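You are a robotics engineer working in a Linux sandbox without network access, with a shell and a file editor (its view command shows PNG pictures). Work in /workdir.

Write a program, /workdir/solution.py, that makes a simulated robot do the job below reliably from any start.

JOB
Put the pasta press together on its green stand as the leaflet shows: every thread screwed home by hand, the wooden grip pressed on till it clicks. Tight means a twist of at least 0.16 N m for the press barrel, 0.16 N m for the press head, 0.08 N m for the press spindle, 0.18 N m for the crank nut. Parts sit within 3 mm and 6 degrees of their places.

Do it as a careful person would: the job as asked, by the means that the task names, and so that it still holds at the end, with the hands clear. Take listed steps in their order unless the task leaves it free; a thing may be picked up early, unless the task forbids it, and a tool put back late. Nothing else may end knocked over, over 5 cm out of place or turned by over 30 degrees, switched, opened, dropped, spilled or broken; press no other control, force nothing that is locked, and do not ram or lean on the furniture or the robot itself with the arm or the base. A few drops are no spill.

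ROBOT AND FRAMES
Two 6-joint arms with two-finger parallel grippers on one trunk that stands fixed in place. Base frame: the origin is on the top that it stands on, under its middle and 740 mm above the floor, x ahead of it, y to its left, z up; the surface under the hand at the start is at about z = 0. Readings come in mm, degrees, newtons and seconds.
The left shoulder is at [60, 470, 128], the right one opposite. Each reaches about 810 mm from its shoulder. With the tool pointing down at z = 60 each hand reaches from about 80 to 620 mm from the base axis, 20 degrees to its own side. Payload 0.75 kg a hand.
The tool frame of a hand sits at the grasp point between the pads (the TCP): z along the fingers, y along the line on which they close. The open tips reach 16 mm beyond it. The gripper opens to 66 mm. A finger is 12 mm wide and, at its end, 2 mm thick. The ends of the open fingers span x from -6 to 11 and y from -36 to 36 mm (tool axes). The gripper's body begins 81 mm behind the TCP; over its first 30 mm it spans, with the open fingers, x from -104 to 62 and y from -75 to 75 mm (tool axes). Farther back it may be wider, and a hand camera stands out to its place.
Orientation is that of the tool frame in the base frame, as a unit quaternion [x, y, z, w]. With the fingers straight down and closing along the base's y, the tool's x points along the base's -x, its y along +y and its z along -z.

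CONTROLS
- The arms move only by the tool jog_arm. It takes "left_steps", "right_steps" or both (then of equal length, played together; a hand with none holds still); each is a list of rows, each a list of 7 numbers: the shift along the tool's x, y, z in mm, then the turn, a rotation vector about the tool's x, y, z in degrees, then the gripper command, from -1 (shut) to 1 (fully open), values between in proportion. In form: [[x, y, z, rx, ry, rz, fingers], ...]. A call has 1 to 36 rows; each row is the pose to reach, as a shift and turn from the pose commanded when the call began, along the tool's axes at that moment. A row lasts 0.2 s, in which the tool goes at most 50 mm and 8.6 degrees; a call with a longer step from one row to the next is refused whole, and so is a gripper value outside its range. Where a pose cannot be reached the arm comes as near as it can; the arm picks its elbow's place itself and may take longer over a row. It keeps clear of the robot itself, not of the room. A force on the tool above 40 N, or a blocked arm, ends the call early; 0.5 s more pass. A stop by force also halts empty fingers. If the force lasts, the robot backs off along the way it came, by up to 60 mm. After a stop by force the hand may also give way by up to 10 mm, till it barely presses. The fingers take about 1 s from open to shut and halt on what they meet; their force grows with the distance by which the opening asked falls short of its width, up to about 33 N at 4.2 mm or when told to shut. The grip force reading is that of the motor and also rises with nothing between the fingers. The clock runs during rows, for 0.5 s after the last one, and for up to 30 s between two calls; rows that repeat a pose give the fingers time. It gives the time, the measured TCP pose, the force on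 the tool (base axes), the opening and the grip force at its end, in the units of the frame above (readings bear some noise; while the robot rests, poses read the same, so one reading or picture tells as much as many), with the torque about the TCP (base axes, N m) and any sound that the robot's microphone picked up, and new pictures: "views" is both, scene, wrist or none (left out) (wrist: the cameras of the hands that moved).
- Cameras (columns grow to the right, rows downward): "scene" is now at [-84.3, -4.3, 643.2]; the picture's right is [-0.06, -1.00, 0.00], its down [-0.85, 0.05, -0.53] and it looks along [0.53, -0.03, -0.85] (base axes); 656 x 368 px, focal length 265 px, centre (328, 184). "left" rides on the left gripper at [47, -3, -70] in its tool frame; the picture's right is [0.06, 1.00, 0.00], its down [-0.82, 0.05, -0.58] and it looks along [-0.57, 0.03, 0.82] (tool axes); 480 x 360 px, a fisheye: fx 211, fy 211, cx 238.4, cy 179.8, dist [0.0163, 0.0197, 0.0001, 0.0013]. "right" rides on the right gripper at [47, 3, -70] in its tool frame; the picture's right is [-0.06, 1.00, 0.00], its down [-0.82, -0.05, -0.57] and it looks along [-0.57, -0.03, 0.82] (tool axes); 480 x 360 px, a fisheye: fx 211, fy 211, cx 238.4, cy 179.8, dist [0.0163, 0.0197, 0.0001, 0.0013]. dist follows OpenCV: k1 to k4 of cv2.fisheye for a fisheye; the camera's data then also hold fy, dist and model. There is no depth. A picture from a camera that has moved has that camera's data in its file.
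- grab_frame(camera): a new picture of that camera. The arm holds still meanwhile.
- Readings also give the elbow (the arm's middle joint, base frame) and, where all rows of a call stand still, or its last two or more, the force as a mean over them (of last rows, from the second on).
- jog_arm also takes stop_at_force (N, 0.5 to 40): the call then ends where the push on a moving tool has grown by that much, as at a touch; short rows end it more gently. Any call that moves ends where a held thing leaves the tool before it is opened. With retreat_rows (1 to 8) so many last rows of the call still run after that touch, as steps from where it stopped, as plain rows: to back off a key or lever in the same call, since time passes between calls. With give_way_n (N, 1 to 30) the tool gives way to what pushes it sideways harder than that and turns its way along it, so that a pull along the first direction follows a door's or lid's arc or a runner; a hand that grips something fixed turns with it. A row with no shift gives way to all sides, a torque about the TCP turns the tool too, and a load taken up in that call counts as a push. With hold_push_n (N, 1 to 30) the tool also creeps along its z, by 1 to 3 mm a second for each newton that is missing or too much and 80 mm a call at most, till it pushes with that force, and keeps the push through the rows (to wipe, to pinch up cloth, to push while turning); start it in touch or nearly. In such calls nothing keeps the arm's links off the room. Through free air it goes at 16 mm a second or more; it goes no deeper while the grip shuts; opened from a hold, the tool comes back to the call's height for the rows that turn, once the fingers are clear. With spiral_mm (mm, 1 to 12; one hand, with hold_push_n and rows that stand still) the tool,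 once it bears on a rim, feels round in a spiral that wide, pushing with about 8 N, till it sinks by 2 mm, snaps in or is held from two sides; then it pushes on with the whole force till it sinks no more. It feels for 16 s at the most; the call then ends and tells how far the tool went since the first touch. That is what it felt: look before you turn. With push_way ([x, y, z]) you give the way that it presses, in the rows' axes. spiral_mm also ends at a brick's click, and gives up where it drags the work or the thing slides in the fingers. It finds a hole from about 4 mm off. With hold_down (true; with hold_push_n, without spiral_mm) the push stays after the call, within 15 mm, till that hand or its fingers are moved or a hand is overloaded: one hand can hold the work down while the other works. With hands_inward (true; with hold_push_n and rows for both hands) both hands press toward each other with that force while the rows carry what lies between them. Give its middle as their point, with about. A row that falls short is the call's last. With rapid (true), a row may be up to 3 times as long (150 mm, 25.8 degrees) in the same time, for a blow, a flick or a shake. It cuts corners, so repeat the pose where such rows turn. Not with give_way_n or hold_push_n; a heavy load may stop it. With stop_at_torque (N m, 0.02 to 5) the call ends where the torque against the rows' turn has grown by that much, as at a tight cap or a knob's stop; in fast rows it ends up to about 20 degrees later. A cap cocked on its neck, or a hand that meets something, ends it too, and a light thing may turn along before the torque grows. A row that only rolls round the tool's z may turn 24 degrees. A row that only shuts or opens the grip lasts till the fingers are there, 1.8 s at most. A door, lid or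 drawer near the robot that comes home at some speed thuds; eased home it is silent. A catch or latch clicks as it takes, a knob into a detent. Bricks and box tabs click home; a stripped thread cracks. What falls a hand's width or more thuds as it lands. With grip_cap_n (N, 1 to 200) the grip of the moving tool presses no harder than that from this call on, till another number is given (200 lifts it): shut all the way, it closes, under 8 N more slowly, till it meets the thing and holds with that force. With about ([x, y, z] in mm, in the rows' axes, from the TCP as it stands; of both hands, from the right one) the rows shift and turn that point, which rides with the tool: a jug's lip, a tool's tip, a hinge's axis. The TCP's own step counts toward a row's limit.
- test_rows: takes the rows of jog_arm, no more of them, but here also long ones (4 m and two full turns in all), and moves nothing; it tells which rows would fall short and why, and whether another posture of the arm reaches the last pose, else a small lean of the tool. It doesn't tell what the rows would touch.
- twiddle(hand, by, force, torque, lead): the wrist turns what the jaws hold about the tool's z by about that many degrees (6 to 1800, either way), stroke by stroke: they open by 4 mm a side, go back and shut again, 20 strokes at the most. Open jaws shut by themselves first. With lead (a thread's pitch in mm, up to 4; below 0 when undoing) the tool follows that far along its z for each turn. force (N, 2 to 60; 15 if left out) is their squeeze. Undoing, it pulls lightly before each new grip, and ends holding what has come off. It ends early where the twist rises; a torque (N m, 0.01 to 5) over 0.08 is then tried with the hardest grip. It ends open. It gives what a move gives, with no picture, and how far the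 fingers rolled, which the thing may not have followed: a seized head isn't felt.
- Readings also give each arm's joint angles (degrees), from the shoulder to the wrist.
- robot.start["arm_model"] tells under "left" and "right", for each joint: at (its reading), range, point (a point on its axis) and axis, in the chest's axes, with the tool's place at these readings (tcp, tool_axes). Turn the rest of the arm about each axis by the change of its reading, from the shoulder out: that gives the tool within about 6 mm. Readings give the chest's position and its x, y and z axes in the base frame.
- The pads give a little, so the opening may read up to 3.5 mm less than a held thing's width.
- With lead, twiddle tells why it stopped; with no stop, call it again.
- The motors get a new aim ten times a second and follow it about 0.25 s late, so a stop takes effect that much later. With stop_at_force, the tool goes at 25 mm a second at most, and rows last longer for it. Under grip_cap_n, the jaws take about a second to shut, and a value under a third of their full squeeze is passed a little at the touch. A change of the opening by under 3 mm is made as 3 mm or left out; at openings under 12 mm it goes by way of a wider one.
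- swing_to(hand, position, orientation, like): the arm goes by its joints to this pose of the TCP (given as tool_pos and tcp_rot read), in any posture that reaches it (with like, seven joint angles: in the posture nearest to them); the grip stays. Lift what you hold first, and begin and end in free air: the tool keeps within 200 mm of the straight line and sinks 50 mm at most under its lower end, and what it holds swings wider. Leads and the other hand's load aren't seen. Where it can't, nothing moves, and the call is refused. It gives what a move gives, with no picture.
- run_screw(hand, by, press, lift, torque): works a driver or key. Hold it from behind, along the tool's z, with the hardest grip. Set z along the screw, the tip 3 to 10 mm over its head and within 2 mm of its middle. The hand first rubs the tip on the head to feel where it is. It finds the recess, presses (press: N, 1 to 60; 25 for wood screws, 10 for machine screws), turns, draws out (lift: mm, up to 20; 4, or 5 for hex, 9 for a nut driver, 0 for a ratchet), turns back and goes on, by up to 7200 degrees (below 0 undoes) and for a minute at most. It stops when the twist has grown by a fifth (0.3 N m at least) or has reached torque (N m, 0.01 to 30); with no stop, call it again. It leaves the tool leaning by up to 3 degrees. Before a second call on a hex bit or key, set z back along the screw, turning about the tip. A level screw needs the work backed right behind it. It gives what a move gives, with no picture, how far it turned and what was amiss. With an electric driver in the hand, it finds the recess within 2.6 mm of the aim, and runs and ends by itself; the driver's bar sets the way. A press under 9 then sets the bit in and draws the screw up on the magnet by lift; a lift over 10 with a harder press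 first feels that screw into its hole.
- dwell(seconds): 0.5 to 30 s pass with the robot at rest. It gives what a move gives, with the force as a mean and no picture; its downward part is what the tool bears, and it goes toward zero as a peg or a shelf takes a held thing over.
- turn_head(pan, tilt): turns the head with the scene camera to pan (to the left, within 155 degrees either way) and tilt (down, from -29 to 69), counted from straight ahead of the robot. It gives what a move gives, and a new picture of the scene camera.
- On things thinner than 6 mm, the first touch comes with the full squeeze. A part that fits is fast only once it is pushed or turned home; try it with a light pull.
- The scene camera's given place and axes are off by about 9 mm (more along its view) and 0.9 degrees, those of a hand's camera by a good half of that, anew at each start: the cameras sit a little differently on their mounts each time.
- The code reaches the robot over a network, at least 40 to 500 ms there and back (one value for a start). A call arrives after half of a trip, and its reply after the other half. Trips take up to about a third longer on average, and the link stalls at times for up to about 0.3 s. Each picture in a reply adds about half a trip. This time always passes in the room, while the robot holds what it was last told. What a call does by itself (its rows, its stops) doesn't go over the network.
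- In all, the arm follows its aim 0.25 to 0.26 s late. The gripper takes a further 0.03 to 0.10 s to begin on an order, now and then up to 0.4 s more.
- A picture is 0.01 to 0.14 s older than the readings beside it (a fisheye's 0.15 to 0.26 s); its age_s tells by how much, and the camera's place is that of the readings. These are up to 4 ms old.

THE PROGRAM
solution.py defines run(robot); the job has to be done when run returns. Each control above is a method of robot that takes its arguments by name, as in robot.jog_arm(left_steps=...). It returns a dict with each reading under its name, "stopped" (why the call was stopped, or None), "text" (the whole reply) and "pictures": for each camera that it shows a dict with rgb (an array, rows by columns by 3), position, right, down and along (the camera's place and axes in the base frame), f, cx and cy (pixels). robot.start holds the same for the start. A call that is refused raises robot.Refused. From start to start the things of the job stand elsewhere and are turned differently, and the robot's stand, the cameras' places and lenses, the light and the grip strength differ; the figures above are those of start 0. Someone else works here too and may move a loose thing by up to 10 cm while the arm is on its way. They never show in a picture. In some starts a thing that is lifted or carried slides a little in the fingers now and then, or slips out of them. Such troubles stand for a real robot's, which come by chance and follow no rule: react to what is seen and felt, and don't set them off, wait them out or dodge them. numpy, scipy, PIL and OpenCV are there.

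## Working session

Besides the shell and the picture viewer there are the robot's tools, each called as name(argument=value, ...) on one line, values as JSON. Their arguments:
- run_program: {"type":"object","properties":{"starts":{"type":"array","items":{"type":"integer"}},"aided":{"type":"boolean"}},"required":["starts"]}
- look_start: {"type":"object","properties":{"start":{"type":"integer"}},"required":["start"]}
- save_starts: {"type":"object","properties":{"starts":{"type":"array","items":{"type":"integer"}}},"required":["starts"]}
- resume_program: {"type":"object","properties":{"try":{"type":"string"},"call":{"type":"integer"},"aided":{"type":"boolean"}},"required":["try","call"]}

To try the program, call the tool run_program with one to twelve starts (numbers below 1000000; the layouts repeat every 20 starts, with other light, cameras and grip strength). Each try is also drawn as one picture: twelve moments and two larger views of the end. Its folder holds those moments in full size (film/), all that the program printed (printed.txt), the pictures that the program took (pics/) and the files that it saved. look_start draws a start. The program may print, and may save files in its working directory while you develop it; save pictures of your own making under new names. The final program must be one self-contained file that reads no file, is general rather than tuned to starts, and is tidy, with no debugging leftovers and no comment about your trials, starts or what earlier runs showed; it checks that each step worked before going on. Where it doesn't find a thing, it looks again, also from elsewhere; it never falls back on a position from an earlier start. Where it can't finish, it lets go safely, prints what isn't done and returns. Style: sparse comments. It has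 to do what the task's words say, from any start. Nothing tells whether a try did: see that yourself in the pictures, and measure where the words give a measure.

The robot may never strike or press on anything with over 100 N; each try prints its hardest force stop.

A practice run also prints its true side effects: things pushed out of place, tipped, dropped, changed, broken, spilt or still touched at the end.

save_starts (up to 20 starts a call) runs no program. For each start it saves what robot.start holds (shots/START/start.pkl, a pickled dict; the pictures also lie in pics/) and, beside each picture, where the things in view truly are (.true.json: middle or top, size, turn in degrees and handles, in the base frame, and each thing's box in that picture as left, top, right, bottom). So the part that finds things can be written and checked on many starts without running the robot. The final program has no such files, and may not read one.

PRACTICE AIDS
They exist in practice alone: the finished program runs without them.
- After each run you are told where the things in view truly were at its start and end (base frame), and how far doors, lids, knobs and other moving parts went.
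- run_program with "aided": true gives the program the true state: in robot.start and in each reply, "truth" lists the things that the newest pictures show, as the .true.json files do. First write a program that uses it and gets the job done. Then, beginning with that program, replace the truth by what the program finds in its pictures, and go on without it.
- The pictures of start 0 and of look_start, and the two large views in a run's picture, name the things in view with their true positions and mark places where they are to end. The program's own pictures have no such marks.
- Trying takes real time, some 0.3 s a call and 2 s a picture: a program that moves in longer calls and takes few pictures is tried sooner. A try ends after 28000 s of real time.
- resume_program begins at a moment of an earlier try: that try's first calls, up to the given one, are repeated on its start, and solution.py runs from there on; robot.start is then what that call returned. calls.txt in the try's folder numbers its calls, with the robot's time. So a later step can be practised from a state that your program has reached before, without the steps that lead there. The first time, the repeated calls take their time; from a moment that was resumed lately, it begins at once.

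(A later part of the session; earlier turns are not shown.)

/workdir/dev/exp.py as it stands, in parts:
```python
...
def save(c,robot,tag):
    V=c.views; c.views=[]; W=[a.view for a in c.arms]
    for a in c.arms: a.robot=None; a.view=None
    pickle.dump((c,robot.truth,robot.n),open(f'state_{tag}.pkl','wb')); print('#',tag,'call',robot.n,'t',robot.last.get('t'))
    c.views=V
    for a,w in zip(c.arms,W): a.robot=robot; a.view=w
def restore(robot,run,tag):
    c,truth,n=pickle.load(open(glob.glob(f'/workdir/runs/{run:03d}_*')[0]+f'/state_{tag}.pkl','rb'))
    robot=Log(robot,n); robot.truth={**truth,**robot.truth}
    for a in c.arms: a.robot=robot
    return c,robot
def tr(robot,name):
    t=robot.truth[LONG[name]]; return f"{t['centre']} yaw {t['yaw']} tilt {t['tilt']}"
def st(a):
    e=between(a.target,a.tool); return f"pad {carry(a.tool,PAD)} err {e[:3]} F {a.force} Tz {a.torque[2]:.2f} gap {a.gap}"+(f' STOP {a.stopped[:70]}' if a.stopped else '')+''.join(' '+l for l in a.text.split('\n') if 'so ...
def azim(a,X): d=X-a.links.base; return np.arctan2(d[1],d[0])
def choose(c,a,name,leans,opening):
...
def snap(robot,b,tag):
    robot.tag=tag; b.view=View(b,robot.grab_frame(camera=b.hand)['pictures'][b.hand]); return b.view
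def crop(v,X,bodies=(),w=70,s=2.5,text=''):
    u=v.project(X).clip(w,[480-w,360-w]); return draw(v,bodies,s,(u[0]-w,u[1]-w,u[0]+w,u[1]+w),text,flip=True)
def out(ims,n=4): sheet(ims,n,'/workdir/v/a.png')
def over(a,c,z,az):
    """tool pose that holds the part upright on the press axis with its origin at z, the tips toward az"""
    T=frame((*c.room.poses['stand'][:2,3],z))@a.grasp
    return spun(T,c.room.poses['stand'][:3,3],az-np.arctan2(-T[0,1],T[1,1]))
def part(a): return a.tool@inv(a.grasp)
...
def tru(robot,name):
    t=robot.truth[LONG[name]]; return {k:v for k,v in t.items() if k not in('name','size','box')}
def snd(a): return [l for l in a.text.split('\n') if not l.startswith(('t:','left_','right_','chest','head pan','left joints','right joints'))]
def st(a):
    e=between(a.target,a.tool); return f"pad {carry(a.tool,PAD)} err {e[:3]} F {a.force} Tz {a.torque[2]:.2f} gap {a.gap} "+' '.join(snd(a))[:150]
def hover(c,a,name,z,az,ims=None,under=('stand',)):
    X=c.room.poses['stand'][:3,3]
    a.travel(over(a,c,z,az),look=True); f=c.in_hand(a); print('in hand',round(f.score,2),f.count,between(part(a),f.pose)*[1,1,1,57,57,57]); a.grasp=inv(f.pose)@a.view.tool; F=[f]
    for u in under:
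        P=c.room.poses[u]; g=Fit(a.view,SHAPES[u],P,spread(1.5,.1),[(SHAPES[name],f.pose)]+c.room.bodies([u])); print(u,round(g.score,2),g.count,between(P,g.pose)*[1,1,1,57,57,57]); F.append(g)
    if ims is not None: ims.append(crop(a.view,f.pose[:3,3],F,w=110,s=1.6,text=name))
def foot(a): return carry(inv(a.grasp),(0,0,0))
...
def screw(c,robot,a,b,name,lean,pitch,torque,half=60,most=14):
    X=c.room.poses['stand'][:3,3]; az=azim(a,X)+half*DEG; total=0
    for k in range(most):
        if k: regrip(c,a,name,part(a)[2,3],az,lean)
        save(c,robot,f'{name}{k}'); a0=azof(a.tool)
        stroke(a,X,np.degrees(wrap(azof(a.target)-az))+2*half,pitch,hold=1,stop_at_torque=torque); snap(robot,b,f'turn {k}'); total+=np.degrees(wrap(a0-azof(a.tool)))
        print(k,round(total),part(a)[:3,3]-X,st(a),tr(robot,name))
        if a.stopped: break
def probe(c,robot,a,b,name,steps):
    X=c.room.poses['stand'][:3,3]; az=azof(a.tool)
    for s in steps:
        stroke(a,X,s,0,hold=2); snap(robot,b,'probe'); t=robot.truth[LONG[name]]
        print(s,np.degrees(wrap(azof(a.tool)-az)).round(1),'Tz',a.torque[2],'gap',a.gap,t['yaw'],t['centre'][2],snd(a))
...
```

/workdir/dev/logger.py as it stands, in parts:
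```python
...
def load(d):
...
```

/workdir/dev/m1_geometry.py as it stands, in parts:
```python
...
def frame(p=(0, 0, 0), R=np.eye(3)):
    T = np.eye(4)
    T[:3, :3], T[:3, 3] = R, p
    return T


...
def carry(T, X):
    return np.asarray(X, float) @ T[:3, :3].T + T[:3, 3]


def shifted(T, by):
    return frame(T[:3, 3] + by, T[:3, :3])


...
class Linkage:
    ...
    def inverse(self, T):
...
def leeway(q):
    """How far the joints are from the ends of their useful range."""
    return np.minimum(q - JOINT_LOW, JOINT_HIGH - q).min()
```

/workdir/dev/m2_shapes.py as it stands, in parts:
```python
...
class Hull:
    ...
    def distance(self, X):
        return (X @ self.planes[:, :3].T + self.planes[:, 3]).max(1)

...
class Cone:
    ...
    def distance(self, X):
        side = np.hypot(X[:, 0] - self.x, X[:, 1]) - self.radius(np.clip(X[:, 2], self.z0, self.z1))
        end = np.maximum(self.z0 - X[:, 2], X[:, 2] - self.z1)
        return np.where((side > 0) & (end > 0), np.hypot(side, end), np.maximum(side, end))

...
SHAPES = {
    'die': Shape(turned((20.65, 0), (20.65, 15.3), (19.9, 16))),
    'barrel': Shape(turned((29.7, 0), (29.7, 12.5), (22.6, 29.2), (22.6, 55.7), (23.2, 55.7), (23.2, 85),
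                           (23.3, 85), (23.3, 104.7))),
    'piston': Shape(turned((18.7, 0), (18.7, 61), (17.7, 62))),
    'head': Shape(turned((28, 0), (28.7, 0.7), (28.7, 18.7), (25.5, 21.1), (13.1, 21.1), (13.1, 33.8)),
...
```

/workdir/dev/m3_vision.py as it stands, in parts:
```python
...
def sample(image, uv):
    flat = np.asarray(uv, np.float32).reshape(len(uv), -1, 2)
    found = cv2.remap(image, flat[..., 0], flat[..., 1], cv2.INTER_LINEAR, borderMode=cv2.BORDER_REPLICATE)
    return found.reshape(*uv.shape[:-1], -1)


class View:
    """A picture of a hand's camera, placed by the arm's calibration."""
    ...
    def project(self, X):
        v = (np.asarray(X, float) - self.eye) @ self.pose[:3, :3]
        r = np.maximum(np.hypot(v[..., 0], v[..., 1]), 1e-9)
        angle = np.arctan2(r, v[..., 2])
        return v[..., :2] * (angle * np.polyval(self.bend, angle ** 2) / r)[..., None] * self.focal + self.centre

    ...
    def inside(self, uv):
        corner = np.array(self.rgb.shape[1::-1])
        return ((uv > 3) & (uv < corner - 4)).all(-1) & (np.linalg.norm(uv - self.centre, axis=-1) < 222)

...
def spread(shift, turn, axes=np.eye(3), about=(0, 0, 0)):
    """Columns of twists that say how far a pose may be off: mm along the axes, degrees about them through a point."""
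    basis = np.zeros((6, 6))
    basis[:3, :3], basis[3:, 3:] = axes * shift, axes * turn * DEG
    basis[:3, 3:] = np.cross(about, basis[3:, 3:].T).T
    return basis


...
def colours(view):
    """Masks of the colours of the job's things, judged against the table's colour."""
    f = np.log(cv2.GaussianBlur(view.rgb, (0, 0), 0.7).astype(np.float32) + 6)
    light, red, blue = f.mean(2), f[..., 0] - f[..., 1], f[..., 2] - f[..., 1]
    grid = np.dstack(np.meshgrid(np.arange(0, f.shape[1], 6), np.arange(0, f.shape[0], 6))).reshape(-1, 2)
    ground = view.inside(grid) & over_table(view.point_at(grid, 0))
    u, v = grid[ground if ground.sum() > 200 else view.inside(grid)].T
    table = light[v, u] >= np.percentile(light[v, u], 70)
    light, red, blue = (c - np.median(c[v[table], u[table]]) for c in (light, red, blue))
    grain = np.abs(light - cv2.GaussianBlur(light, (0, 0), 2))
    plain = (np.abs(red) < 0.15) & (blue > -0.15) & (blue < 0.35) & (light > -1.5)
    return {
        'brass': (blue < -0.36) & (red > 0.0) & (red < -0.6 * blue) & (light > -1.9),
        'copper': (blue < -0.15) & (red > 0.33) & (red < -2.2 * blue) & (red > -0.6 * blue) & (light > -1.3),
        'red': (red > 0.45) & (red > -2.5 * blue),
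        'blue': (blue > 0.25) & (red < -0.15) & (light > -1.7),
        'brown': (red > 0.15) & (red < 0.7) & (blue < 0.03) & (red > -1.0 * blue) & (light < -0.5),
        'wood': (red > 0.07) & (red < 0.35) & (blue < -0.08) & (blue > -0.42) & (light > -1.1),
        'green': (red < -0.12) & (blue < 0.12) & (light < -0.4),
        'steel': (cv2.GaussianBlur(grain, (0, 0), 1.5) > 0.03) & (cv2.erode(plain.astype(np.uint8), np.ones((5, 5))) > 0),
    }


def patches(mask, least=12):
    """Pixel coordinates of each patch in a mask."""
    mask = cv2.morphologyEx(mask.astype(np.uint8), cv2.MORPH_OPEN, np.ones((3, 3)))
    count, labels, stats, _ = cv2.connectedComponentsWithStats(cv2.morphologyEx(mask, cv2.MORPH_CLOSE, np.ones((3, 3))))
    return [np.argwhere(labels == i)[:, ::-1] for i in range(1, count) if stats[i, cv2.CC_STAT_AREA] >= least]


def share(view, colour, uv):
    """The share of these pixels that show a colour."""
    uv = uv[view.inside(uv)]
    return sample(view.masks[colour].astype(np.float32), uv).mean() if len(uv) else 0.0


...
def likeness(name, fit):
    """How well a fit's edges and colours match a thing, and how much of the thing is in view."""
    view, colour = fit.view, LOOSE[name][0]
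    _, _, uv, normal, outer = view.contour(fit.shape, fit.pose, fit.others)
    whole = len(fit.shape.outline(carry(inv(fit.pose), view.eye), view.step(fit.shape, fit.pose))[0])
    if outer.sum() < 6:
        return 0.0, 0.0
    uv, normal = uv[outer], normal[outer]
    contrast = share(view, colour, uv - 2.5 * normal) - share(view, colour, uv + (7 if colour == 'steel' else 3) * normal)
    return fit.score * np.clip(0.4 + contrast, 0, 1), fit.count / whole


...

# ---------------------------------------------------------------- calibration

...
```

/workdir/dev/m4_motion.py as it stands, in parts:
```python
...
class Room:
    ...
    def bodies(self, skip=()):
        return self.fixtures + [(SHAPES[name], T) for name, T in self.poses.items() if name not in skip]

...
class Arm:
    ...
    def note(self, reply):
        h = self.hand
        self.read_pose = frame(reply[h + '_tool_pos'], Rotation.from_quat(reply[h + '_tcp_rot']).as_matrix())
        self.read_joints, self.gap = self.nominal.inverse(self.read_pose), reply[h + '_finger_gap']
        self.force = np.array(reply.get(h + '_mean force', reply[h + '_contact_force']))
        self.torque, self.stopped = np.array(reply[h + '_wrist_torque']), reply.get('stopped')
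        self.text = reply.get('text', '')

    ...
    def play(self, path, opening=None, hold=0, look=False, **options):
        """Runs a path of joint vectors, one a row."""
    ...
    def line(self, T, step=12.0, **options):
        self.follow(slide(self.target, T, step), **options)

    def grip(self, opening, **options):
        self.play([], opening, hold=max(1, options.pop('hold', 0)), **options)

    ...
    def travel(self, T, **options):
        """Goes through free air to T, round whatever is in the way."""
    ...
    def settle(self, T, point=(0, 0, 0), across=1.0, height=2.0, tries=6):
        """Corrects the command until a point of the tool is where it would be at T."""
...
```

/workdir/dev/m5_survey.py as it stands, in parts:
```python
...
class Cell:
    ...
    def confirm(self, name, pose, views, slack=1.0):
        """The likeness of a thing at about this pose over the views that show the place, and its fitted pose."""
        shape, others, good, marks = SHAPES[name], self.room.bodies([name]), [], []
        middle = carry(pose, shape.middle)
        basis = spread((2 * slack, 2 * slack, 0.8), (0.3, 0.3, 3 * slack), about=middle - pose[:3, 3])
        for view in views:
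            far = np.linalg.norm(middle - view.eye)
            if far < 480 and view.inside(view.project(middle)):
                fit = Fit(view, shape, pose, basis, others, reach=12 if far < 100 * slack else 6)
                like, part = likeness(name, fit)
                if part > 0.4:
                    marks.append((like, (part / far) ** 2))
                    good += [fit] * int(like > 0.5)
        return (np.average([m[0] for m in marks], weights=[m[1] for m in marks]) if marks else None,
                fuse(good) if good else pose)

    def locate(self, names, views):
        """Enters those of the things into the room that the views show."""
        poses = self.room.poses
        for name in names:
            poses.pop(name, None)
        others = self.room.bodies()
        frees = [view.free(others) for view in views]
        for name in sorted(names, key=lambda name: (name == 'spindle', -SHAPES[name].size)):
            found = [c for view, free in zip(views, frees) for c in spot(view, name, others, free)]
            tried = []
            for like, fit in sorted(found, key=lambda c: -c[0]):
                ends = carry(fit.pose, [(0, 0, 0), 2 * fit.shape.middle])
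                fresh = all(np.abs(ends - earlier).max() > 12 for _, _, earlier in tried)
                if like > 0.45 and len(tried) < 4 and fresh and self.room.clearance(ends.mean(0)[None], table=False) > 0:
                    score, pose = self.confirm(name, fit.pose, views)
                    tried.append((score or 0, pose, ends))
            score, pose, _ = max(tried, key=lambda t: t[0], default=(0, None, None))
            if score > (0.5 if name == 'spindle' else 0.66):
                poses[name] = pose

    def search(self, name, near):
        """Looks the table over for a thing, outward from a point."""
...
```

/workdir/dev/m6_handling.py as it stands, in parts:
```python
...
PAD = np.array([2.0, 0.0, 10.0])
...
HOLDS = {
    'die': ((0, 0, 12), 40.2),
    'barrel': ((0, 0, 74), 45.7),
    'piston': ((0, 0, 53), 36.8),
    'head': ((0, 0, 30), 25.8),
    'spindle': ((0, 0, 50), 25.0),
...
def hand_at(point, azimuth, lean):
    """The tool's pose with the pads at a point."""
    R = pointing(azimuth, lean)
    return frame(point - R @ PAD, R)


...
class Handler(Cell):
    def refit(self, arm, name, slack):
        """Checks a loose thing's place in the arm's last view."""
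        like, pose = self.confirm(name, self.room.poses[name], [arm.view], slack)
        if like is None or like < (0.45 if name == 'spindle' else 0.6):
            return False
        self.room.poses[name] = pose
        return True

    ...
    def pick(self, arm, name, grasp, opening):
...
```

View /workdir/v/a.png

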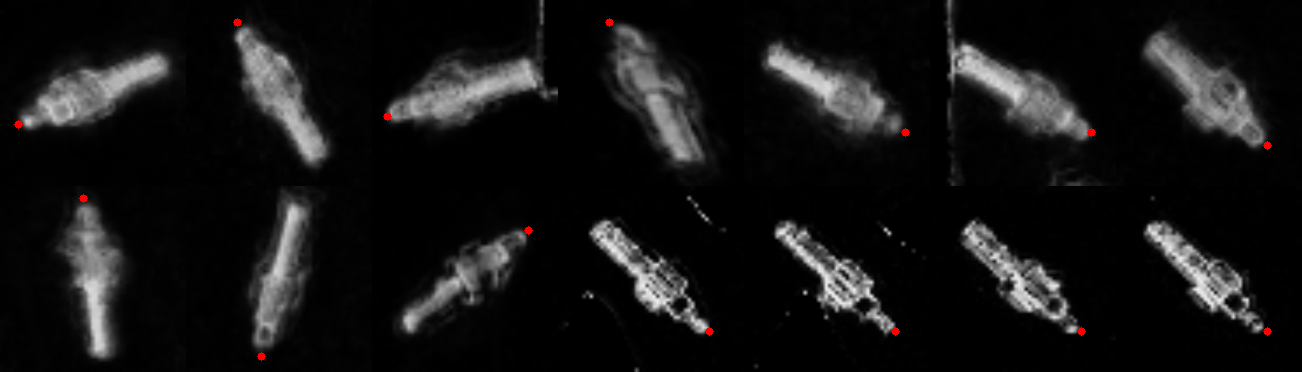

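```bash
cd /workdir/dev && python3 - <<'EOF'
s=open('m3_vision.py').read()
a=s.index("    grain = np.abs(light - cv2"); b=s.index("    return {\n        'brass'")
s=s[:a]+"""    slope = [cv2.Sobel(light, cv2.CV_32F, *order, scale=1 / 8) for order in ((1, 0), (0, 1))]
    shine = cv2.morphologyEx(light, cv2.MORPH_TOPHAT, cv2.getStructuringElement(cv2.MORPH_ELLIPSE, (9, 9)))
    glint = (np.hypot(*[s - cv2.medianBlur(s, 5) for s in slope]) / 0.057 + shine / 0.34) ** 2
    plain = (np.abs(red) < 0.2) & (blue > -0.25)
"""+s[b:]
a=s.index("        'steel': (cv2"); b=s.index("    }\n\n\ndef patches")
s=s[:a]+"        'steel': glint / (glint + 1) * plain,\n"+s[b:]
s=s.replace("share(view, colour, uv + (7 if colour == 'steel' else 3) * normal)","share(view, colour, uv + 3 * normal)")
s=s.replace("""# ---------------------------------------------------------------- calibration""",'''def spot_spindle(views, others, centre, half, yaws, cell=2.0):
    """The spindle mirrors the table, so it is found by its glints, in a map drawn from all views."""
    def correlate(image, template):
        return cv2.matchTemplate(image.astype(np.float32), template.astype(np.float32), cv2.TM_CCORR)

    xs, ys = (middle + np.arange(-side - 52, side + 52.1, cell) for middle, side in zip(centre, half))
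    ground = np.dstack([*np.meshgrid(xs, ys), np.full((len(ys), len(xs)), 12.5)])
    chart, weights = 0, 0.01
    for view in views:
        uv, far = view.project(ground), np.linalg.norm(ground - view.eye, axis=2)
        free = sample(cv2.erode(view.free(others), np.ones((7, 7))), uv)[..., 0] * view.inside(uv)
        weight = free * (250 * (view.eye[2] - 12.5) / far ** 2) ** 4
        glints = cv2.GaussianBlur(view.masks['steel'], (0, 0), 0.8 * view.focal[0] / far.min())
        chart, weights = chart + weight * sample(glints, uv)[..., 0], weights + weight
    chart = chart / weights
    x, y = np.meshgrid(*[np.arange(-52, 52.1, cell)] * 2)
    best = (0.0, None)
    for yaw in yaws:
        pose = frame(R=rz(yaw) @ ry(np.pi / 2)) @ frame((0, 0, -42))
        local = carry(inv(pose), np.stack([x, y, 0 * x], -1).reshape(-1, 3))
        gap = SHAPES['spindle'].distance(local)
        look = np.interp(gap, [-2, 2, 7], [1, 0.25, 0]) * np.interp(local[:, 2], [38, 42, 70, 74], [1, 0.7, 0.7, 0.5])
        look, near = look.reshape(x.shape), gap.reshape(x.shape) < 14
        look = (look - look[near].mean()) * near
        power = correlate(chart ** 2, near) - correlate(chart, near) ** 2 / near.sum()
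        match = correlate(chart, look / np.linalg.norm(look)) / np.sqrt(np.maximum(power, 0) + 0.06 ** 2 * near.sum())
        j, i = np.unravel_index(match.argmax(), match.shape)
        if match[j, i] > best[0]:
            best = (match[j, i], shifted(pose, (xs[i] + 52, ys[j] + 52, 12.5)))
    return best


# ---------------------------------------------------------------- calibration''')
open('m3_vision.py','w').write(s)
s=open('m5_survey.py').read()
s=s.replace("""        basis = spread((2 * slack""","""        if name == 'spindle':
            yaw = np.arctan2(pose[1, 2], pose[0, 2])
            return spot_spindle(views, others, middle[:2], (5 * slack,) * 2, yaw + np.linspace(-5, 5, 7) * slack * DEG, 1.0)
        basis = spread((2 * slack""")
s=s.replace("""            found = [c for view""","""            if name == 'spindle':
                score, pose = spot_spindle(views, self.room.bodies(), (280, 0), (330, 520), np.arange(0, 360, 6) * DEG)
                if score > 0.68:
                    poses[name] = pose
                continue
            found = [c for view""")
s=s.replace("if score > (0.5 if name == 'spindle' else 0.66):","if score > 0.66:")
open('m5_survey.py','w').write(s)
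s=open('m6_handling.py').read()
s=s.replace("like < (0.45 if name == 'spindle' else 0.6)","like < 0.6")
open('m6_handling.py','w').write(s)
EOF
cat > t6.py <<'EOF'
from exp import *
from logger import load
D=pickle.load(open('sp.pkl','rb'))
c,truth,n=pickle.load(open('/workdir/runs/019_start9/state_head_done.pkl','rb')); a=c.arms[0]; V=[]
for run in (20,19):
  for n,kw,r,t in load(run)[1:]:
    if 'left_tool_pos' in r: a.note(r)
    if 'left' in (r.get('pictures') or {}): V.append(View(a,r['pictures']['left']))
import copy
T=frame((146.3,120.8,12.5),rz(44*DEG)@ry(np.pi/2))@frame((0,0,-42))
for v in (V[0],V[1],V[-1],V[-2]):
    cc=copy.copy(c); cc.views=[v]; D.append(('c',cc,T))
for d,c,T in D:
    for v in c.views: v.masks=colours(v)
    t0=time.time(); c.locate(['spindle'],c.views); P=c.room.poses['spindle']; t1=time.time(); s,Q=c.confirm('spindle',P,c.views)
    print(d,*[f"{np.linalg.norm(carry(P,(0,0,42))-carry(T,(0,0,42))):.1f}/{np.degrees(np.arccos(abs(P[:3,2]@T[:3,2]))):.0f}" for P in (P,Q)],round(s,2),round(t1-t0,1),round(time.time()-t1,1))
EOF
time python3 t6.py
cd .. && cat > solution.py <<'EOF'
import sys; sys.path.insert(0, '/workdir/dev')
from exp import *

def run(robot):
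    start = robot.start
    c, robot = restore(robot, 19, 'head_done'); robot.n = 281
    a, b = c.arms; S = c.room.poses['stand']; X = S[:3, 3]; ims = []; P = c.room.poses
    P['head'] = frame(X + 176.3 * UP)
    a.note(start); a.command = a.read_pose; a.aim = a.joints; P.pop('spindle')
    c.search('spindle', carry(a.tool, PAD) * [1, 1, 0]); print(carry(P['spindle'], (0, 0, 42)), P['spindle'][:3, 2], tr(robot, 'spindle'))
    robot.tag = 'spindle'; save(c, robot, 'found')
    f = c.pick(a, 'spindle', choose(c, a, 'spindle', (50, 55, 60), 50), 50); print('in hand', f.score, f.count, carry(a.grasp, PAD), st(a))
    ims.append(crop(a.view, carry(f.pose, (0, 0, 42)), [f], w=110, s=1.6))
    for az in np.array([0, 20, 40, 60]) * DEG + azim(a, X):
        q = a.links.inverse(over(a, c, 200, az)); print(np.degrees(q))
        if leeway(q) > 2 * DEG: break
    hover(c, a, 'spindle', 222, az, ims, ('head',))
    a.line(over(a, c, 215, az)); a.settle(over(a, c, 215, az), foot(a), .6); a.play([], look=True); ims.append(crop(a.view, X + 230 * UP, w=110, s=1.6))
    save(c, robot, 'spindle')
    for z in (215, 210, 206, 202, 198):
        a.line(over(a, c, z, az), 2, hold=2); v = snap(robot, b, f'spindle {z}'); print(z, part(a)[:3, 3] - X, st(a), tr(robot, 'spindle'))
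        if z in (215, 206, 198): ims.append(crop(v, X + 230 * UP, w=50, s=3.5, text=z))
    save(c, robot, 'spindle_on'); out(ims, 3)
EOF
```

```text
20 1.6/0 0.7/2 0.89 1.4 0.3
22 1.2/2 1.3/0 0.91 1.4 0.3
24 1.0/1 0.6/0 0.88 1.4 0.3
25 3.6/3 3.2/2 0.84 1.4 0.3
26 1.8/1 1.2/0 0.92 1.4 0.3
27 1.7/1 0.7/1 0.9 1.5 0.3
29 1.7/2 1.8/0 0.85 1.5 0.4
30 1.2/0 0.6/0 0.9 1.6 0.4
35 3.0/2 2.2/1 0.86 1.6 0.4
37 4.2/1 2.9/1 0.79 1.6 0.4
c 1.2/2 1.3/0 0.85 0.4 0.0
c 1.2/2 1.3/0 0.79 0.4 0.0
c 3.6/2 2.9/2 0.85 0.4 0.0
c 2.1/2 1.5/0 0.85 0.4 0.0
real	0m22.829s
user	0m23.274s
sys	0m1.460s
```

resume_program(try="020_start9", call=281, aided=true)

```text
start 9: the program crashed; ended at 479 s after 1 calls; force stops 0; side effects: none; picture: runs/021_start9/film.png
truly, at the start (base frame, mm): spaghetti die middle [413.0, 121.0, 8.0], turned -66.0 degrees; blue piston middle [327.0, 252.0, 31.0], turned 19.0 degrees; press crank middle [224.0, -106.0, 17.0], turned -31.0 degrees; press barrel middle [398.0, 354.0, 27.0], turned -122.0 degrees; press head middle [180.0, 298.0, 17.0], turned -81.0 degrees; press spindle middle [146.0, 122.0, 13.0], turned -136.0 degrees; crank nut middle [288.0, -214.0, 7.0], turned 107.0 degrees; wooden crank grip middle [185.0, 32.0, 12.0], turned 124.0 degrees; spindle holder middle [370.0, -70.0, 16.0], turned -90.0 degrees; pasta press leaflet middle [582.0, 53.0, 133.0], turned -87.0 degrees
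truly, at the end (base frame, mm): press crank middle [224.0, -106.0, 17.0], turned -31.0 degrees; press barrel middle [300.0, 80.0, 136.0], turned -28.0 degrees; press head middle [300.0, 80.0, 194.0], turned -23.0 degrees; press spindle middle [204.0, 130.0, 13.0], turned -36.0 degrees; crank nut middle [288.0, -214.0, 7.0], turned 107.0 degrees; wooden crank grip middle [185.0, 32.0, 12.0], turned 124.0 degrees; spindle holder middle [370.0, -70.0, 16.0], turned -90.0 degrees; pasta press leaflet middle [582.0, 53.0, 133.0], turned -87.0 degrees
[206.  130.   12.5] [0.6 0.8 0. ] [204.0, 130.0, 13.0] yaw -36.0 tilt 90
# found call 282 t 478.6
Traceback (most recent call last):
  File "solution.py", line 12, in run
    f = c.pick(a, 'spindle', choose(c, a, 'spindle', (50, 55, 60), 50), 50); print('in hand', f.score, f.count, carry(a.grasp, PAD), st(a))
  File "/workdir/dev/m6_handling.py", line 61, in pick
    arm.travel(shifted(tidy(name, poses[name]) @ grasp, 60 * UP), opening=opening, look=True)
                       ~~~~~~~~~~~~~~~~~~~~~~~~^~~~~~~
ValueError: matmul: Input operand 1 does not have enough dimensions (has 0, gufunc core with signature (n?,k),(k,m?)->(n?,m?) requires 1)
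```

```bash
cd /workdir && python3 - <<'EOF'
s=open('solution.py').read()
s=s.replace("; robot.n = 281","")
a=s.index("    a.note(start)"); b=s.index("    f = c.pick")
s=s[:a]+"    robot.tag = 'spindle'; HOLDS['spindle'] = ((1.5, 0, 50), 25.0)\n"+s[b:]
open('solution.py','w').write(s)
EOF
```

```text
(no output)
```

resume_program(try="019_start9", call=273, aided=true)

```text
start 9: the program ran to its end; ended at 494 s after 27 calls; force stops 0; side effects: press spindle is still touched; picture: runs/022_start9/film.png
truly, at the start (base frame, mm): spaghetti die middle [413.0, 121.0, 8.0], turned -66.0 degrees; blue piston middle [327.0, 252.0, 31.0], turned 19.0 degrees; press crank middle [224.0, -106.0, 17.0], turned -31.0 degrees; press barrel middle [398.0, 354.0, 27.0], turned -122.0 degrees; press head middle [180.0, 298.0, 17.0], turned -81.0 degrees; press spindle middle [146.0, 122.0, 13.0], turned -136.0 degrees; crank nut middle [288.0, -214.0, 7.0], turned 107.0 degrees; wooden crank grip middle [185.0, 32.0, 12.0], turned 124.0 degrees; spindle holder middle [370.0, -70.0, 16.0], turned -90.0 degrees; pasta press leaflet middle [582.0, 53.0, 133.0], turned -87.0 degrees
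truly, at the end (base frame, mm): press crank middle [224.0, -106.0, 17.0], turned -31.0 degrees; press barrel middle [300.0, 80.0, 136.0], turned -28.0 degrees; press head middle [300.0, 80.0, 193.0], turned -23.0 degrees; press spindle middle [300.0, 80.0, 248.0], turned 121.0 degrees; crank nut middle [288.0, -214.0, 7.0], turned 107.0 degrees; wooden crank grip middle [185.0, 32.0, 12.0], turned 124.0 degrees; spindle holder middle [370.0, -70.0, 16.0], turned -90.0 degrees; pasta press leaflet middle [582.0, 53.0, 133.0], turned -87.0 degrees
spindle left lean 55 az 0
in hand 0.898091479609953 119 [-0.6 -0.1 51.8] pad [151.9 129.6  53.3] err [-0.1  1.9 -2.6] F [ 0.1 -0.6 -4.7] Tz 0.08 gap 24.1 
[ 58.8 -12.5 114.2  -0.4  23.1   0.3]
in hand 0.68 119 [-0.2  0.5  0.4 -0.7 -0.5 -0. ]
head 0.85 122 [ 1.3 -1.6 -1.6  0.  -0.  -0. ]
# spindle call 290 t 486.3
215 [  0.2  -1.1 216.6] pad [300.8  76.9 267.9] err [-0.  -1.   1.6] F [ 0.1 -1.1 -3.8] Tz 0.01 gap 24.1  [299.0, 80.0, 260.0] yaw 121.0 tilt 0
210 [  1.3   0.1 211.8] pad [301.9  78.3 263.1] err [1.  0.5 1.7] F [ 1.  -0.4  0.4] Tz 0.00 gap 24.1  [300.0, 81.0, 255.0] yaw 122.0 tilt 0
206 [  1.7   0.  208.6] pad [302.1  78.3 260. ] err [1.3 0.5 2.6] F [ 0.6 -0.3  0.3] Tz 0.01 gap 24.1  [300.0, 81.0, 252.0] yaw 122.0 tilt 0
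202 [  1.4  -0.9 205.2] pad [301.7  77.3 256.5] err [ 0.8 -0.5  3.1] F [-0.7  1.6  2.9] Tz 0.01 gap 24.1  [300.0, 80.0, 248.0] yaw 121.0 tilt 0
198 [  1.7  -1.7 205.2] pad [301.8  77.1 256.5] err [ 0.9 -0.6  7.1] F [-2.9  4.5  7.2] Tz -0.03 gap 24.1  [300.0, 80.0, 248.0] yaw 121.0 tilt 0
# spindle_on call 300 t 494.2
```

View /workdir/v/a.png

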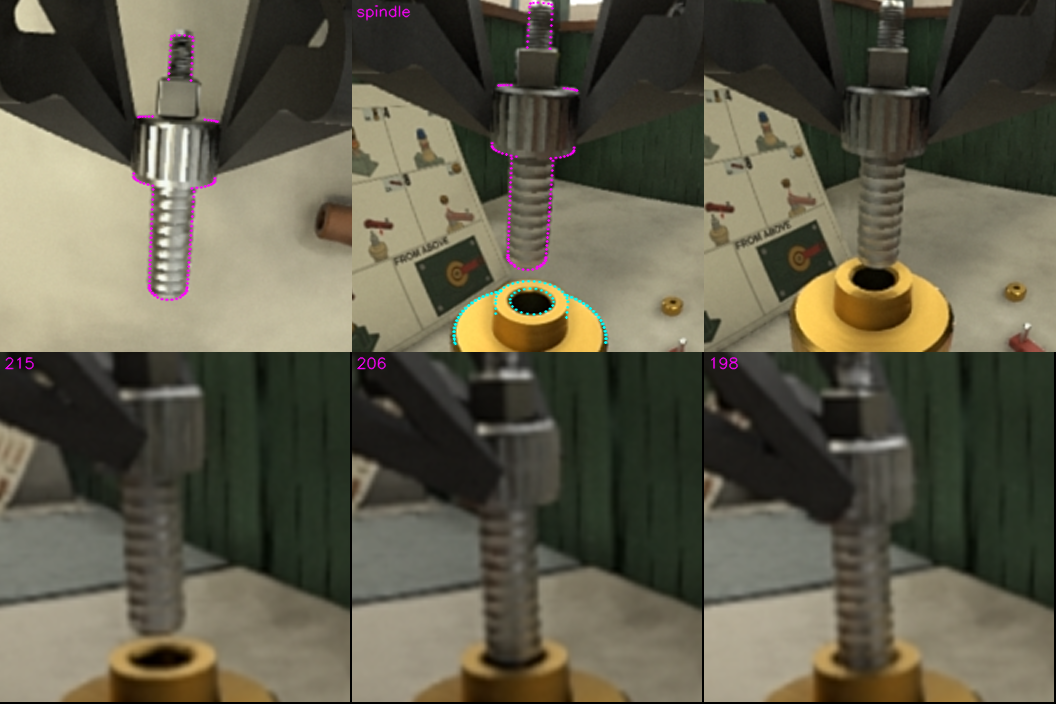

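```bash
cd /workdir && cat > solution.py <<'EOF'
import sys; sys.path.insert(0, '/workdir/dev')
from exp import *

def run(robot):
    c, robot = restore(robot, 22, 'spindle_on')
    a, b = c.arms; S = c.room.poses['stand']; X = S[:3, 3]; ims = []; P = c.room.poses
    a.line(shifted(a.target, 6 * UP)); a.grip(45, look=True); snap(robot, b, 'free'); print(st(a), tr(robot, 'spindle'))
    a.held = None; z = 206
    a.line(a.target @ frame((0, 0, -40)))
    az = azim(a, X) + 60 * DEG; lean = 25
    for lean in (15, 20, 25, 30, 35):
        Q = [a.links.inverse(hand_at(X + (z + 50) * UP, az - k * 60 * DEG, lean * DEG)) for k in range(3)]; print(lean, np.degrees(Q[0]), np.degrees(Q[1]))
        if min(map(leeway, Q)) > 0: break
    G = hand_at(X + (z + 50) * UP, az, lean * DEG); P['spindle'] = frame(X + z * UP)
    a.travel(G @ frame((0, 0, -35))); a.line(G, 6); a.settle(G, PAD); a.grip(0); P.pop('spindle')
    a.held, a.grasp = 'spindle', inv(frame(X + z * UP)) @ a.tool
    screw(c, robot, a, b, 'spindle', lean, 4, 0.12, most=40)
    save(c, robot, 'sp_tight')
    probe(c, robot, a, b, 'spindle', [3] * 8 + [6, 6, -3])
    ims.append(crop(b.view, X + 230 * UP, w=50, s=3.5)); out(ims, 3)
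EOF
sed -i "s/pickle.dump((c,robot.truth,robot.n),open(f'state_{tag}.pkl','wb')); print('#',tag,'call',robot.n,'t',robot.last.get('t'))/pickle.dump((c,robot.truth,robot.n),open(f'state_{tag}.pkl','wb')); print('#',tag,robot.n,end=' ')/" dev/exp.py
```

```text
(no output)
```

resume_program(try="022_start9", call=300, aided=true)

```text
start 9: the program ran to its end; ended at 927 s after 213 calls; force stops 0; side effects: press head is still touched; picture: runs/023_start9/film.png
truly, at the start (base frame, mm): spaghetti die middle [413.0, 121.0, 8.0], turned -66.0 degrees; blue piston middle [327.0, 252.0, 31.0], turned 19.0 degrees; press crank middle [224.0, -106.0, 17.0], turned -31.0 degrees; press barrel middle [398.0, 354.0, 27.0], turned -122.0 degrees; press head middle [180.0, 298.0, 17.0], turned -81.0 degrees; press spindle middle [146.0, 122.0, 13.0], turned -136.0 degrees; crank nut middle [288.0, -214.0, 7.0], turned 107.0 degrees; wooden crank grip middle [185.0, 32.0, 12.0], turned 124.0 degrees; spindle holder middle [370.0, -70.0, 16.0], turned -90.0 degrees; pasta press leaflet middle [582.0, 53.0, 133.0], turned -87.0 degrees
truly, at the end (base frame, mm): press crank middle [224.0, -106.0, 17.0], turned -31.0 degrees; press barrel middle [300.0, 80.0, 136.0], turned -28.0 degrees; press head middle [300.0, 80.0, 194.0], turned -23.0 degrees; press spindle middle [145.0, 123.0, 13.0], turned 135.0 degrees; crank nut middle [288.0, -214.0, 7.0], turned 107.0 degrees; wooden crank grip middle [185.0, 32.0, 12.0], turned 124.0 degrees; spindle holder middle [370.0, -70.0, 16.0], turned -90.0 degrees; pasta press leaflet middle [582.0, 53.0, 133.0], turned -87.0 degrees
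spindle23 434 23 2888 [  0.1   0.  178. ] pad [299.6  78.1 229. ] err [-1.  -0.3  0.2] F [-2.8  4.2 -2. ] Tz 0.01 gap 0.0  [145.0, 123.0, 13.0] yaw 135.0 tilt 90
# spindle24 439 24 3009 [ -1.1  -0.9 176. ] pad [299.1  77.9 226.7] err [-1.4 -0.5  0. ] F [-2.8  4.5 -2.5] Tz 0.04 gap 0.0  [145.0, 123.0, 13.0] yaw 135.0 tilt 90
# spindle25 444 25 3129 [ -0.7  -0.4 174.7] pad [299.7  78.  225.4] err [-0.9 -0.4  0.7] F [-2.8  3.3 -2.2] Tz 0.05 gap 0.0  [145.0, 123.0, 13.0] yaw 135.0 tilt 90
# spindle26 449 26 3250 [ -1.3  -0.7 173.6] pad [299.1  77.6 223.9] err [-1.5 -0.8  0.6] F [-3.8  3.1 -2.4] Tz 0.02 gap 0.0  [145.0, 123.0, 13.0] yaw 135.0 tilt 90
# spindle27 454 27 3370 [ -0.7  -1.  172.6] pad [299.8  77.6 223.2] err [-0.8 -0.8  0.9] F [-2.4  3.5 -1.8] Tz 0.02 gap 0.0  [145.0, 123.0, 13.0] yaw 135.0 tilt 90
# spindle28 459 28 3490 [  0.3  -1.2 171.8] pad [300.4  77.3 221.9] err [-0.2 -1.1  0.6] F [-3.3  3.8 -2.1] Tz 0.02 gap 0.0  [145.0, 123.0, 13.0] yaw 135.0 tilt 90
# spindle29 464 29 3611 [ -0.7  -0.9 170.9] pad [299.5  78.1 221.2] err [-1.  -0.3  0.7] F [-3.5  4.7 -2.6] Tz 0.00 gap 0.0  [145.0, 123.0, 13.0] yaw 135.0 tilt 90
# spindle30 469 30 3731 [ -0.9  -1.5 169.9] pad [299.2  77.6 220.6] err [-1.3 -0.8  1. ] F [-3.7  4.  -2.9] Tz 0.06 gap 0.0  [145.0, 123.0, 13.0] yaw 135.0 tilt 90
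# spindle31 474 31 3851 [ -0.   -1.3 167.7] pad [299.4  77.4 218.7] err [-1.1 -1.   0.2] F [-2.   3.5 -2.2] Tz 0.04 gap 0.0  [145.0, 123.0, 13.0] yaw 135.0 tilt 90
# spindle32 479 32 3971 [ -1.3  -1.2 166.4] pad [299.7  77.9 216.9] err [-0.8 -0.6  0.5] F [-3.2  4.3 -2.6] Tz 0.02 gap 0.0  [145.0, 123.0, 13.0] yaw 135.0 tilt 90
# spindle33 484 33 4092 [ -0.9  -3.  163.8] pad [299.2  77.2 215.4] err [-1.4 -1.2  0.4] F [-4.1  3.7 -2.2] Tz 0.03 gap 0.0  [145.0, 123.0, 13.0] yaw 135.0 tilt 90
# spindle34 489 34 4101 [ -1.1   1.9 165.6] pad [300.   81.3 216.9] err [0. 0. 0.] F [-1.7  4.3 -0.7] Tz 0.02 gap 0.0 stopped in row 4 (left hand): the torque grew by the amount asked; the commanded pose is now the measured one [145.0, 123.0, 13.0] yaw 135.0 tilt 90
# sp_tight 491 3 -3.0 Tz 0.04 gap 0.0 135.0 13.0 []
3 -5.7 Tz 0.02 gap 0.0 135.0 13.0 []
3 -8.9 Tz 0.04 gap 0.0 135.0 13.0 []
3 -12.0 Tz 0.04 gap 0.0 135.0 13.0 []
3 -14.9 Tz 0.0 gap 0.0 135.0 13.0 []
3 -17.9 Tz 0.07 gap 0.0 135.0 13.0 []
3 -20.8 Tz 0.04 gap 0.0 135.0 13.0 []
3 -24.0 Tz 0.03 gap 0.0 135.0 13.0 []
6 -29.9 Tz 0.02 gap 0.0 135.0 13.0 []
6 -36.0 Tz 0.04 gap 0.0 135.0 13.0 []
-3 -32.9 Tz -0.03 gap 0.0 135.0 13.0 []
```

```bash
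cd /workdir && head -c 900 runs/023_start9/printed.txt; echo; python3 - <<'EOF'
import sys; sys.path.insert(0,'dev')
from logger import load
r=load(23)[0][2]; print({k:r[k] for k in ('t','left_tool_pos','left_finger_gap')})
r=load(22)[-2][2]; print({k:r[k] for k in ('t','left_tool_pos','left_finger_gap')})
EOF
sed -n '272,292p' runs/023_start9/calls.txt | tr '\n' ';'; echo;  sed -n '272,292p' runs/022_start9/calls.txt | tr '\n' ';'
```

```text
pad [302.1  78.9 253.9] err [ 1.3  1.  -1.4] F [ 0.7 -2.2 -1. ] Tz 0.02 gap 44.8  [145.0, 123.0, 13.0] yaw 135.0 tilt 90
15 [ 64.7  16.2  62.3 -13.7  95.1  64. ] [58.7  9.8 71.4  0.  83.7  0. ]
# spindle0 309 0 120 [  1.4  -0.5 205.2] pad [300.2  79.2 256.8] err [-0.4  0.8  2.2] F [-4.3  3.6 -2.6] Tz 0.06 gap 0.0  [145.0, 123.0, 13.0] yaw 135.0 tilt 90
# spindle1 316 1 240 [ -2.2  -0.4 204. ] pad [298.7  78.2 254.1] err [-1.8 -0.2  0.3] F [-3.   4.7 -2.2] Tz 0.04 gap 0.0  [145.0, 123.0, 13.0] yaw 135.0 tilt 90
# spindle2 321 2 361 [ -1.1   0.3 203.6] pad [299.4  78.6 253.5] err [-1.1  0.1  0.8] F [-3.4  4.2 -3.1] Tz 0.02 gap 0.0  [145.0, 123.0, 13.0] yaw 135.0 tilt 90
# spindle3 326 3 481 [ -1.8  -0.1 202.3] pad [299.4  78.6 252.5] err [-1.1  0.2  0.3] F [-3.4  4.9 -2.8] Tz 0.03 gap 0.0  [145.0, 123.0, 13.0] yaw 135.0 tilt 90
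# spindle4 331 4 602 [ -2.5  -0.3 201.6] pad [298.6  78.4 251.
{'t': 493.8, 'left_tool_pos': [297.1, 83.6, 255.7], 'left_finger_gap': 0.0}
{'t': 494.2, 'left_tool_pos': [295.8, 81.8, 265.4], 'left_finger_gap': 24.1}
272 454.8 s jog_arm;273 456.7 s jog_arm;274 463.8 s jog_arm;275 465.7 s jog_arm;276 466.6 s jog_arm;277 467.3 s jog_arm;278 468.5 s jog_arm;279 469.3 s jog_arm;280 470.4 s jog_arm;281 471.8 s jog_arm;282 479.3 s jog_arm;283 480.2 s jog_arm;284 480.9 s jog_arm;285 481.7 s jog_arm;286 482.5 s jog_arm;287 483.3 s jog_arm;288 484.0 s jog_arm;289 484.8 s jog_arm;290 485.8 s jog_arm;291 487.0 s jog_arm;292 487.1 s grab_frame;
272 454.8 s jog_arm;273 456.7 s jog_arm;274 463.8 s jog_arm;275 465.7 s jog_arm;276 466.6 s jog_arm;277 467.3 s jog_arm;278 468.5 s jog_arm;279 469.3 s jog_arm;280 470.4 s jog_arm;281 472.2 s jog_arm;282 479.7 s jog_arm;283 480.7 s jog_arm;284 481.4 s jog_arm;285 482.2 s jog_arm;286 483.0 s jog_arm;287 483.8 s jog_arm;288 484.5 s jog_arm;289 485.3 s jog_arm;290 486.3 s jog_arm;291 487.5 s jog_arm;292 487.6 s grab_frame;
```

```bash
cd /workdir && cat > solution.py <<'EOF'
import sys; sys.path.insert(0, '/workdir/dev')
from exp import *

def run(robot):
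    c, robot = restore(robot, 19, 'head_done')
    a, b = c.arms; S = c.room.poses['stand']; X = S[:3, 3]; ims = []; P = c.room.poses
    P['head'] = frame(X + 176.3 * UP)
    robot.tag = 'spindle'; HOLDS['spindle'] = ((3.5, 0, 50), 25.0)
    f = c.pick(a, 'spindle', choose(c, a, 'spindle', (50, 55, 60), 50), 50); print('in hand', f.score, f.count, carry(a.grasp, PAD), st(a))
    az = azim(a, X); HOLDS['spindle'] = ((0, 0, 50), 25.0)
    hover(c, a, 'spindle', 222, az, ims, ('head',)); d = np.array([1, -1, 0])
    a.line(shifted(over(a, c, 215, az), d)); a.settle(shifted(over(a, c, 215, az), d), foot(a), .6)
    a.line(shifted(over(a, c, 201, az), d), 2, hold=2); snap(robot, b, 'in'); print(part(a)[:3, 3] - X, st(a), tr(robot, 'spindle'))
    if part(a)[2, 3] > 207.5: return
    a.line(shifted(a.target, 3 * UP)); a.grip(45, look=True); snap(robot, b, 'free'); print(st(a), tr(robot, 'spindle'))
    a.held = None; z = 206
    a.line(a.target @ frame((0, 0, -40)))
    az = azim(a, X) + 60 * DEG; lean = 20
    G = hand_at(X + (z + 50) * UP, az, lean * DEG); P['spindle'] = frame(X + z * UP)
    a.travel(G @ frame((0, 0, -35))); a.line(G, 6); a.settle(G, PAD); a.grip(0); P.pop('spindle')
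    if a.gap < 20: return
    a.held, a.grasp = 'spindle', inv(frame(X + z * UP)) @ a.tool
    screw(c, robot, a, b, 'spindle', lean, 4, 0.12, most=40)
    save(c, robot, 'sp_tight')
    probe(c, robot, a, b, 'spindle', [3] * 8 + [6, 6, -3])
    ims.append(crop(b.view, X + 230 * UP, w=50, s=3.5)); out(ims, 3); save(c, robot, 'sp_done')
EOF
sed -i "s/print(k,round(total),part(a)\[:3,3\]-X,st(a),tr(robot,name))/print(round(total),part(a)[2,3].round(1),'Fz',a.force[2],'Tz',a.torque[2],a.gap,robot.truth[LONG[name]]['centre'][2],robot.truth[LONG[name]]['yaw'],snd(a))/" dev/exp.py
```

```text
(no output)
```

resume_program(try="019_start9", call=273, aided=true)

```text
start 9: the program ran to its end; ended at 678 s after 126 calls; force stops 0; side effects: press spindle is still touched; picture: runs/024_start9/film.png
truly, at the start (base frame, mm): spaghetti die middle [413.0, 121.0, 8.0], turned -66.0 degrees; blue piston middle [327.0, 252.0, 31.0], turned 19.0 degrees; press crank middle [224.0, -106.0, 17.0], turned -31.0 degrees; press barrel middle [398.0, 354.0, 27.0], turned -122.0 degrees; press head middle [180.0, 298.0, 17.0], turned -81.0 degrees; press spindle middle [146.0, 122.0, 13.0], turned -136.0 degrees; crank nut middle [288.0, -214.0, 7.0], turned 107.0 degrees; wooden crank grip middle [185.0, 32.0, 12.0], turned 124.0 degrees; spindle holder middle [370.0, -70.0, 16.0], turned -90.0 degrees; pasta press leaflet middle [582.0, 53.0, 133.0], turned -87.0 degrees
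truly, at the end (base frame, mm): press crank middle [224.0, -106.0, 17.0], turned -31.0 degrees; press barrel middle [300.0, 80.0, 136.0], turned -28.0 degrees; press head middle [300.0, 80.0, 194.0], turned -23.0 degrees; press spindle middle [300.0, 80.0, 212.0], turned -69.0 degrees; crank nut middle [288.0, -214.0, 7.0], turned 107.0 degrees; wooden crank grip middle [185.0, 32.0, 12.0], turned 124.0 degrees; spindle holder middle [370.0, -70.0, 16.0], turned -90.0 degrees; pasta press leaflet middle [582.0, 53.0, 133.0], turned -87.0 degrees
spindle left lean 55 az 0
in hand 0.8563100639763577 125 [ 2.1 -0.1 51.8] pad [151.1 129.4  51.7] err [-0.9  1.6 -2.3] F [-0.2 -0.7 -4.8] Tz 0.11 gap 24.1 
in hand 0.7 124 [ 0.4 -0.1  0.7 -1.4 -1.1 -0. ]
head 0.83 121 [ 0.7 -0.  -0.9 -0.  -0.  -0. ]
[  1.3  -0.2 205.4] pad [303.   75.6 256.5] err [-0.2  1.2  4.3] F [-6.   7.8  7.2] Tz 0.03 gap 24.1  [300.0, 80.0, 248.0] yaw 126.0 tilt 0
pad [302.   74.8 257.8] err [-1.2  0.4  2.7] F [-0.7  1.4 -2.2] Tz 0.02 gap 45.1  [300.0, 80.0, 248.0] yaw 126.0 tilt 0
# spindle0 298 120 203.6 Fz -1.5 Tz 0.11 24.1 246.0 6.0 []
# spindle1 305 240 200.4 Fz -0.6 Tz 0.04 24.1 243.0 -113.0 []
# spindle2 311 359 197.6 Fz 0.0 Tz 0.02 24.1 241.0 126.0 []
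# spindle3 316 479 195.1 Fz 0.1 Tz 0.06 24.1 238.0 5.0 []
# spindle4 321 599 192.3 Fz -0.5 Tz 0.05 24.1 235.0 -114.0 []
# spindle5 326 719 189.7 Fz 0.3 Tz 0.1 24.1 233.0 126.0 []
# spindle6 333 839 186.9 Fz -0.4 Tz 0.04 24.1 230.0 5.0 []
# spindle7 339 959 184.2 Fz -0.4 Tz 0.03 24.1 227.0 -115.0 []
# spindle8 344 1079 181.3 Fz -0.5 Tz 0.1 24.1 225.0 124.0 []
# spindle9 349 1199 178.5 Fz 0.2 Tz 0.06 24.1 222.0 5.0 []
# spindle10 354 1318 175.7 Fz 0.4 Tz 0.08 24.1 219.0 -115.0 []
# spindle11 359 1438 173.0 Fz 0.0 Tz 0.07 24.1 217.0 125.0 []
# spindle12 366 1558 170.1 Fz -0.4 Tz 0.08 24.1 214.0 5.0 []
# spindle13 375 1630 168.8 Fz 3.8 Tz -0.19 24.1 213.0 -62.0 ['stopped in row 12 (left hand): the torque grew by the amount asked; the commanded pose is now the measured one']
# sp_tight 377 3 -1.7 Tz 0.15 gap 24.1 -63.0 213.0 []
3 -4.2 Tz 0.16 gap 24.1 -66.0 213.0 []
3 -7.1 Tz 0.18 gap 24.1 -68.0 212.0 []
3 -9.9 Tz 0.29 gap 24.1 -69.0 212.0 []
3 -12.9 Tz 0.3 gap 24.1 -69.0 212.0 []
3 -14.9 Tz 0.42 gap 24.1 -69.0 212.0 []
3 -18.4 Tz 0.27 gap 24.1 -69.0 212.0 []
3 -21.7 Tz 0.32 gap 24.1 -69.0 212.0 []
6 -28.0 Tz 0.17 gap 24.1 -69.0 212.0 []
6 -33.4 Tz 0.28 gap 24.1 -69.0 212.0 []
-3 -32.4 Tz -0.16 gap 24.1 -69.0 212.0 []
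# sp_done 399
```

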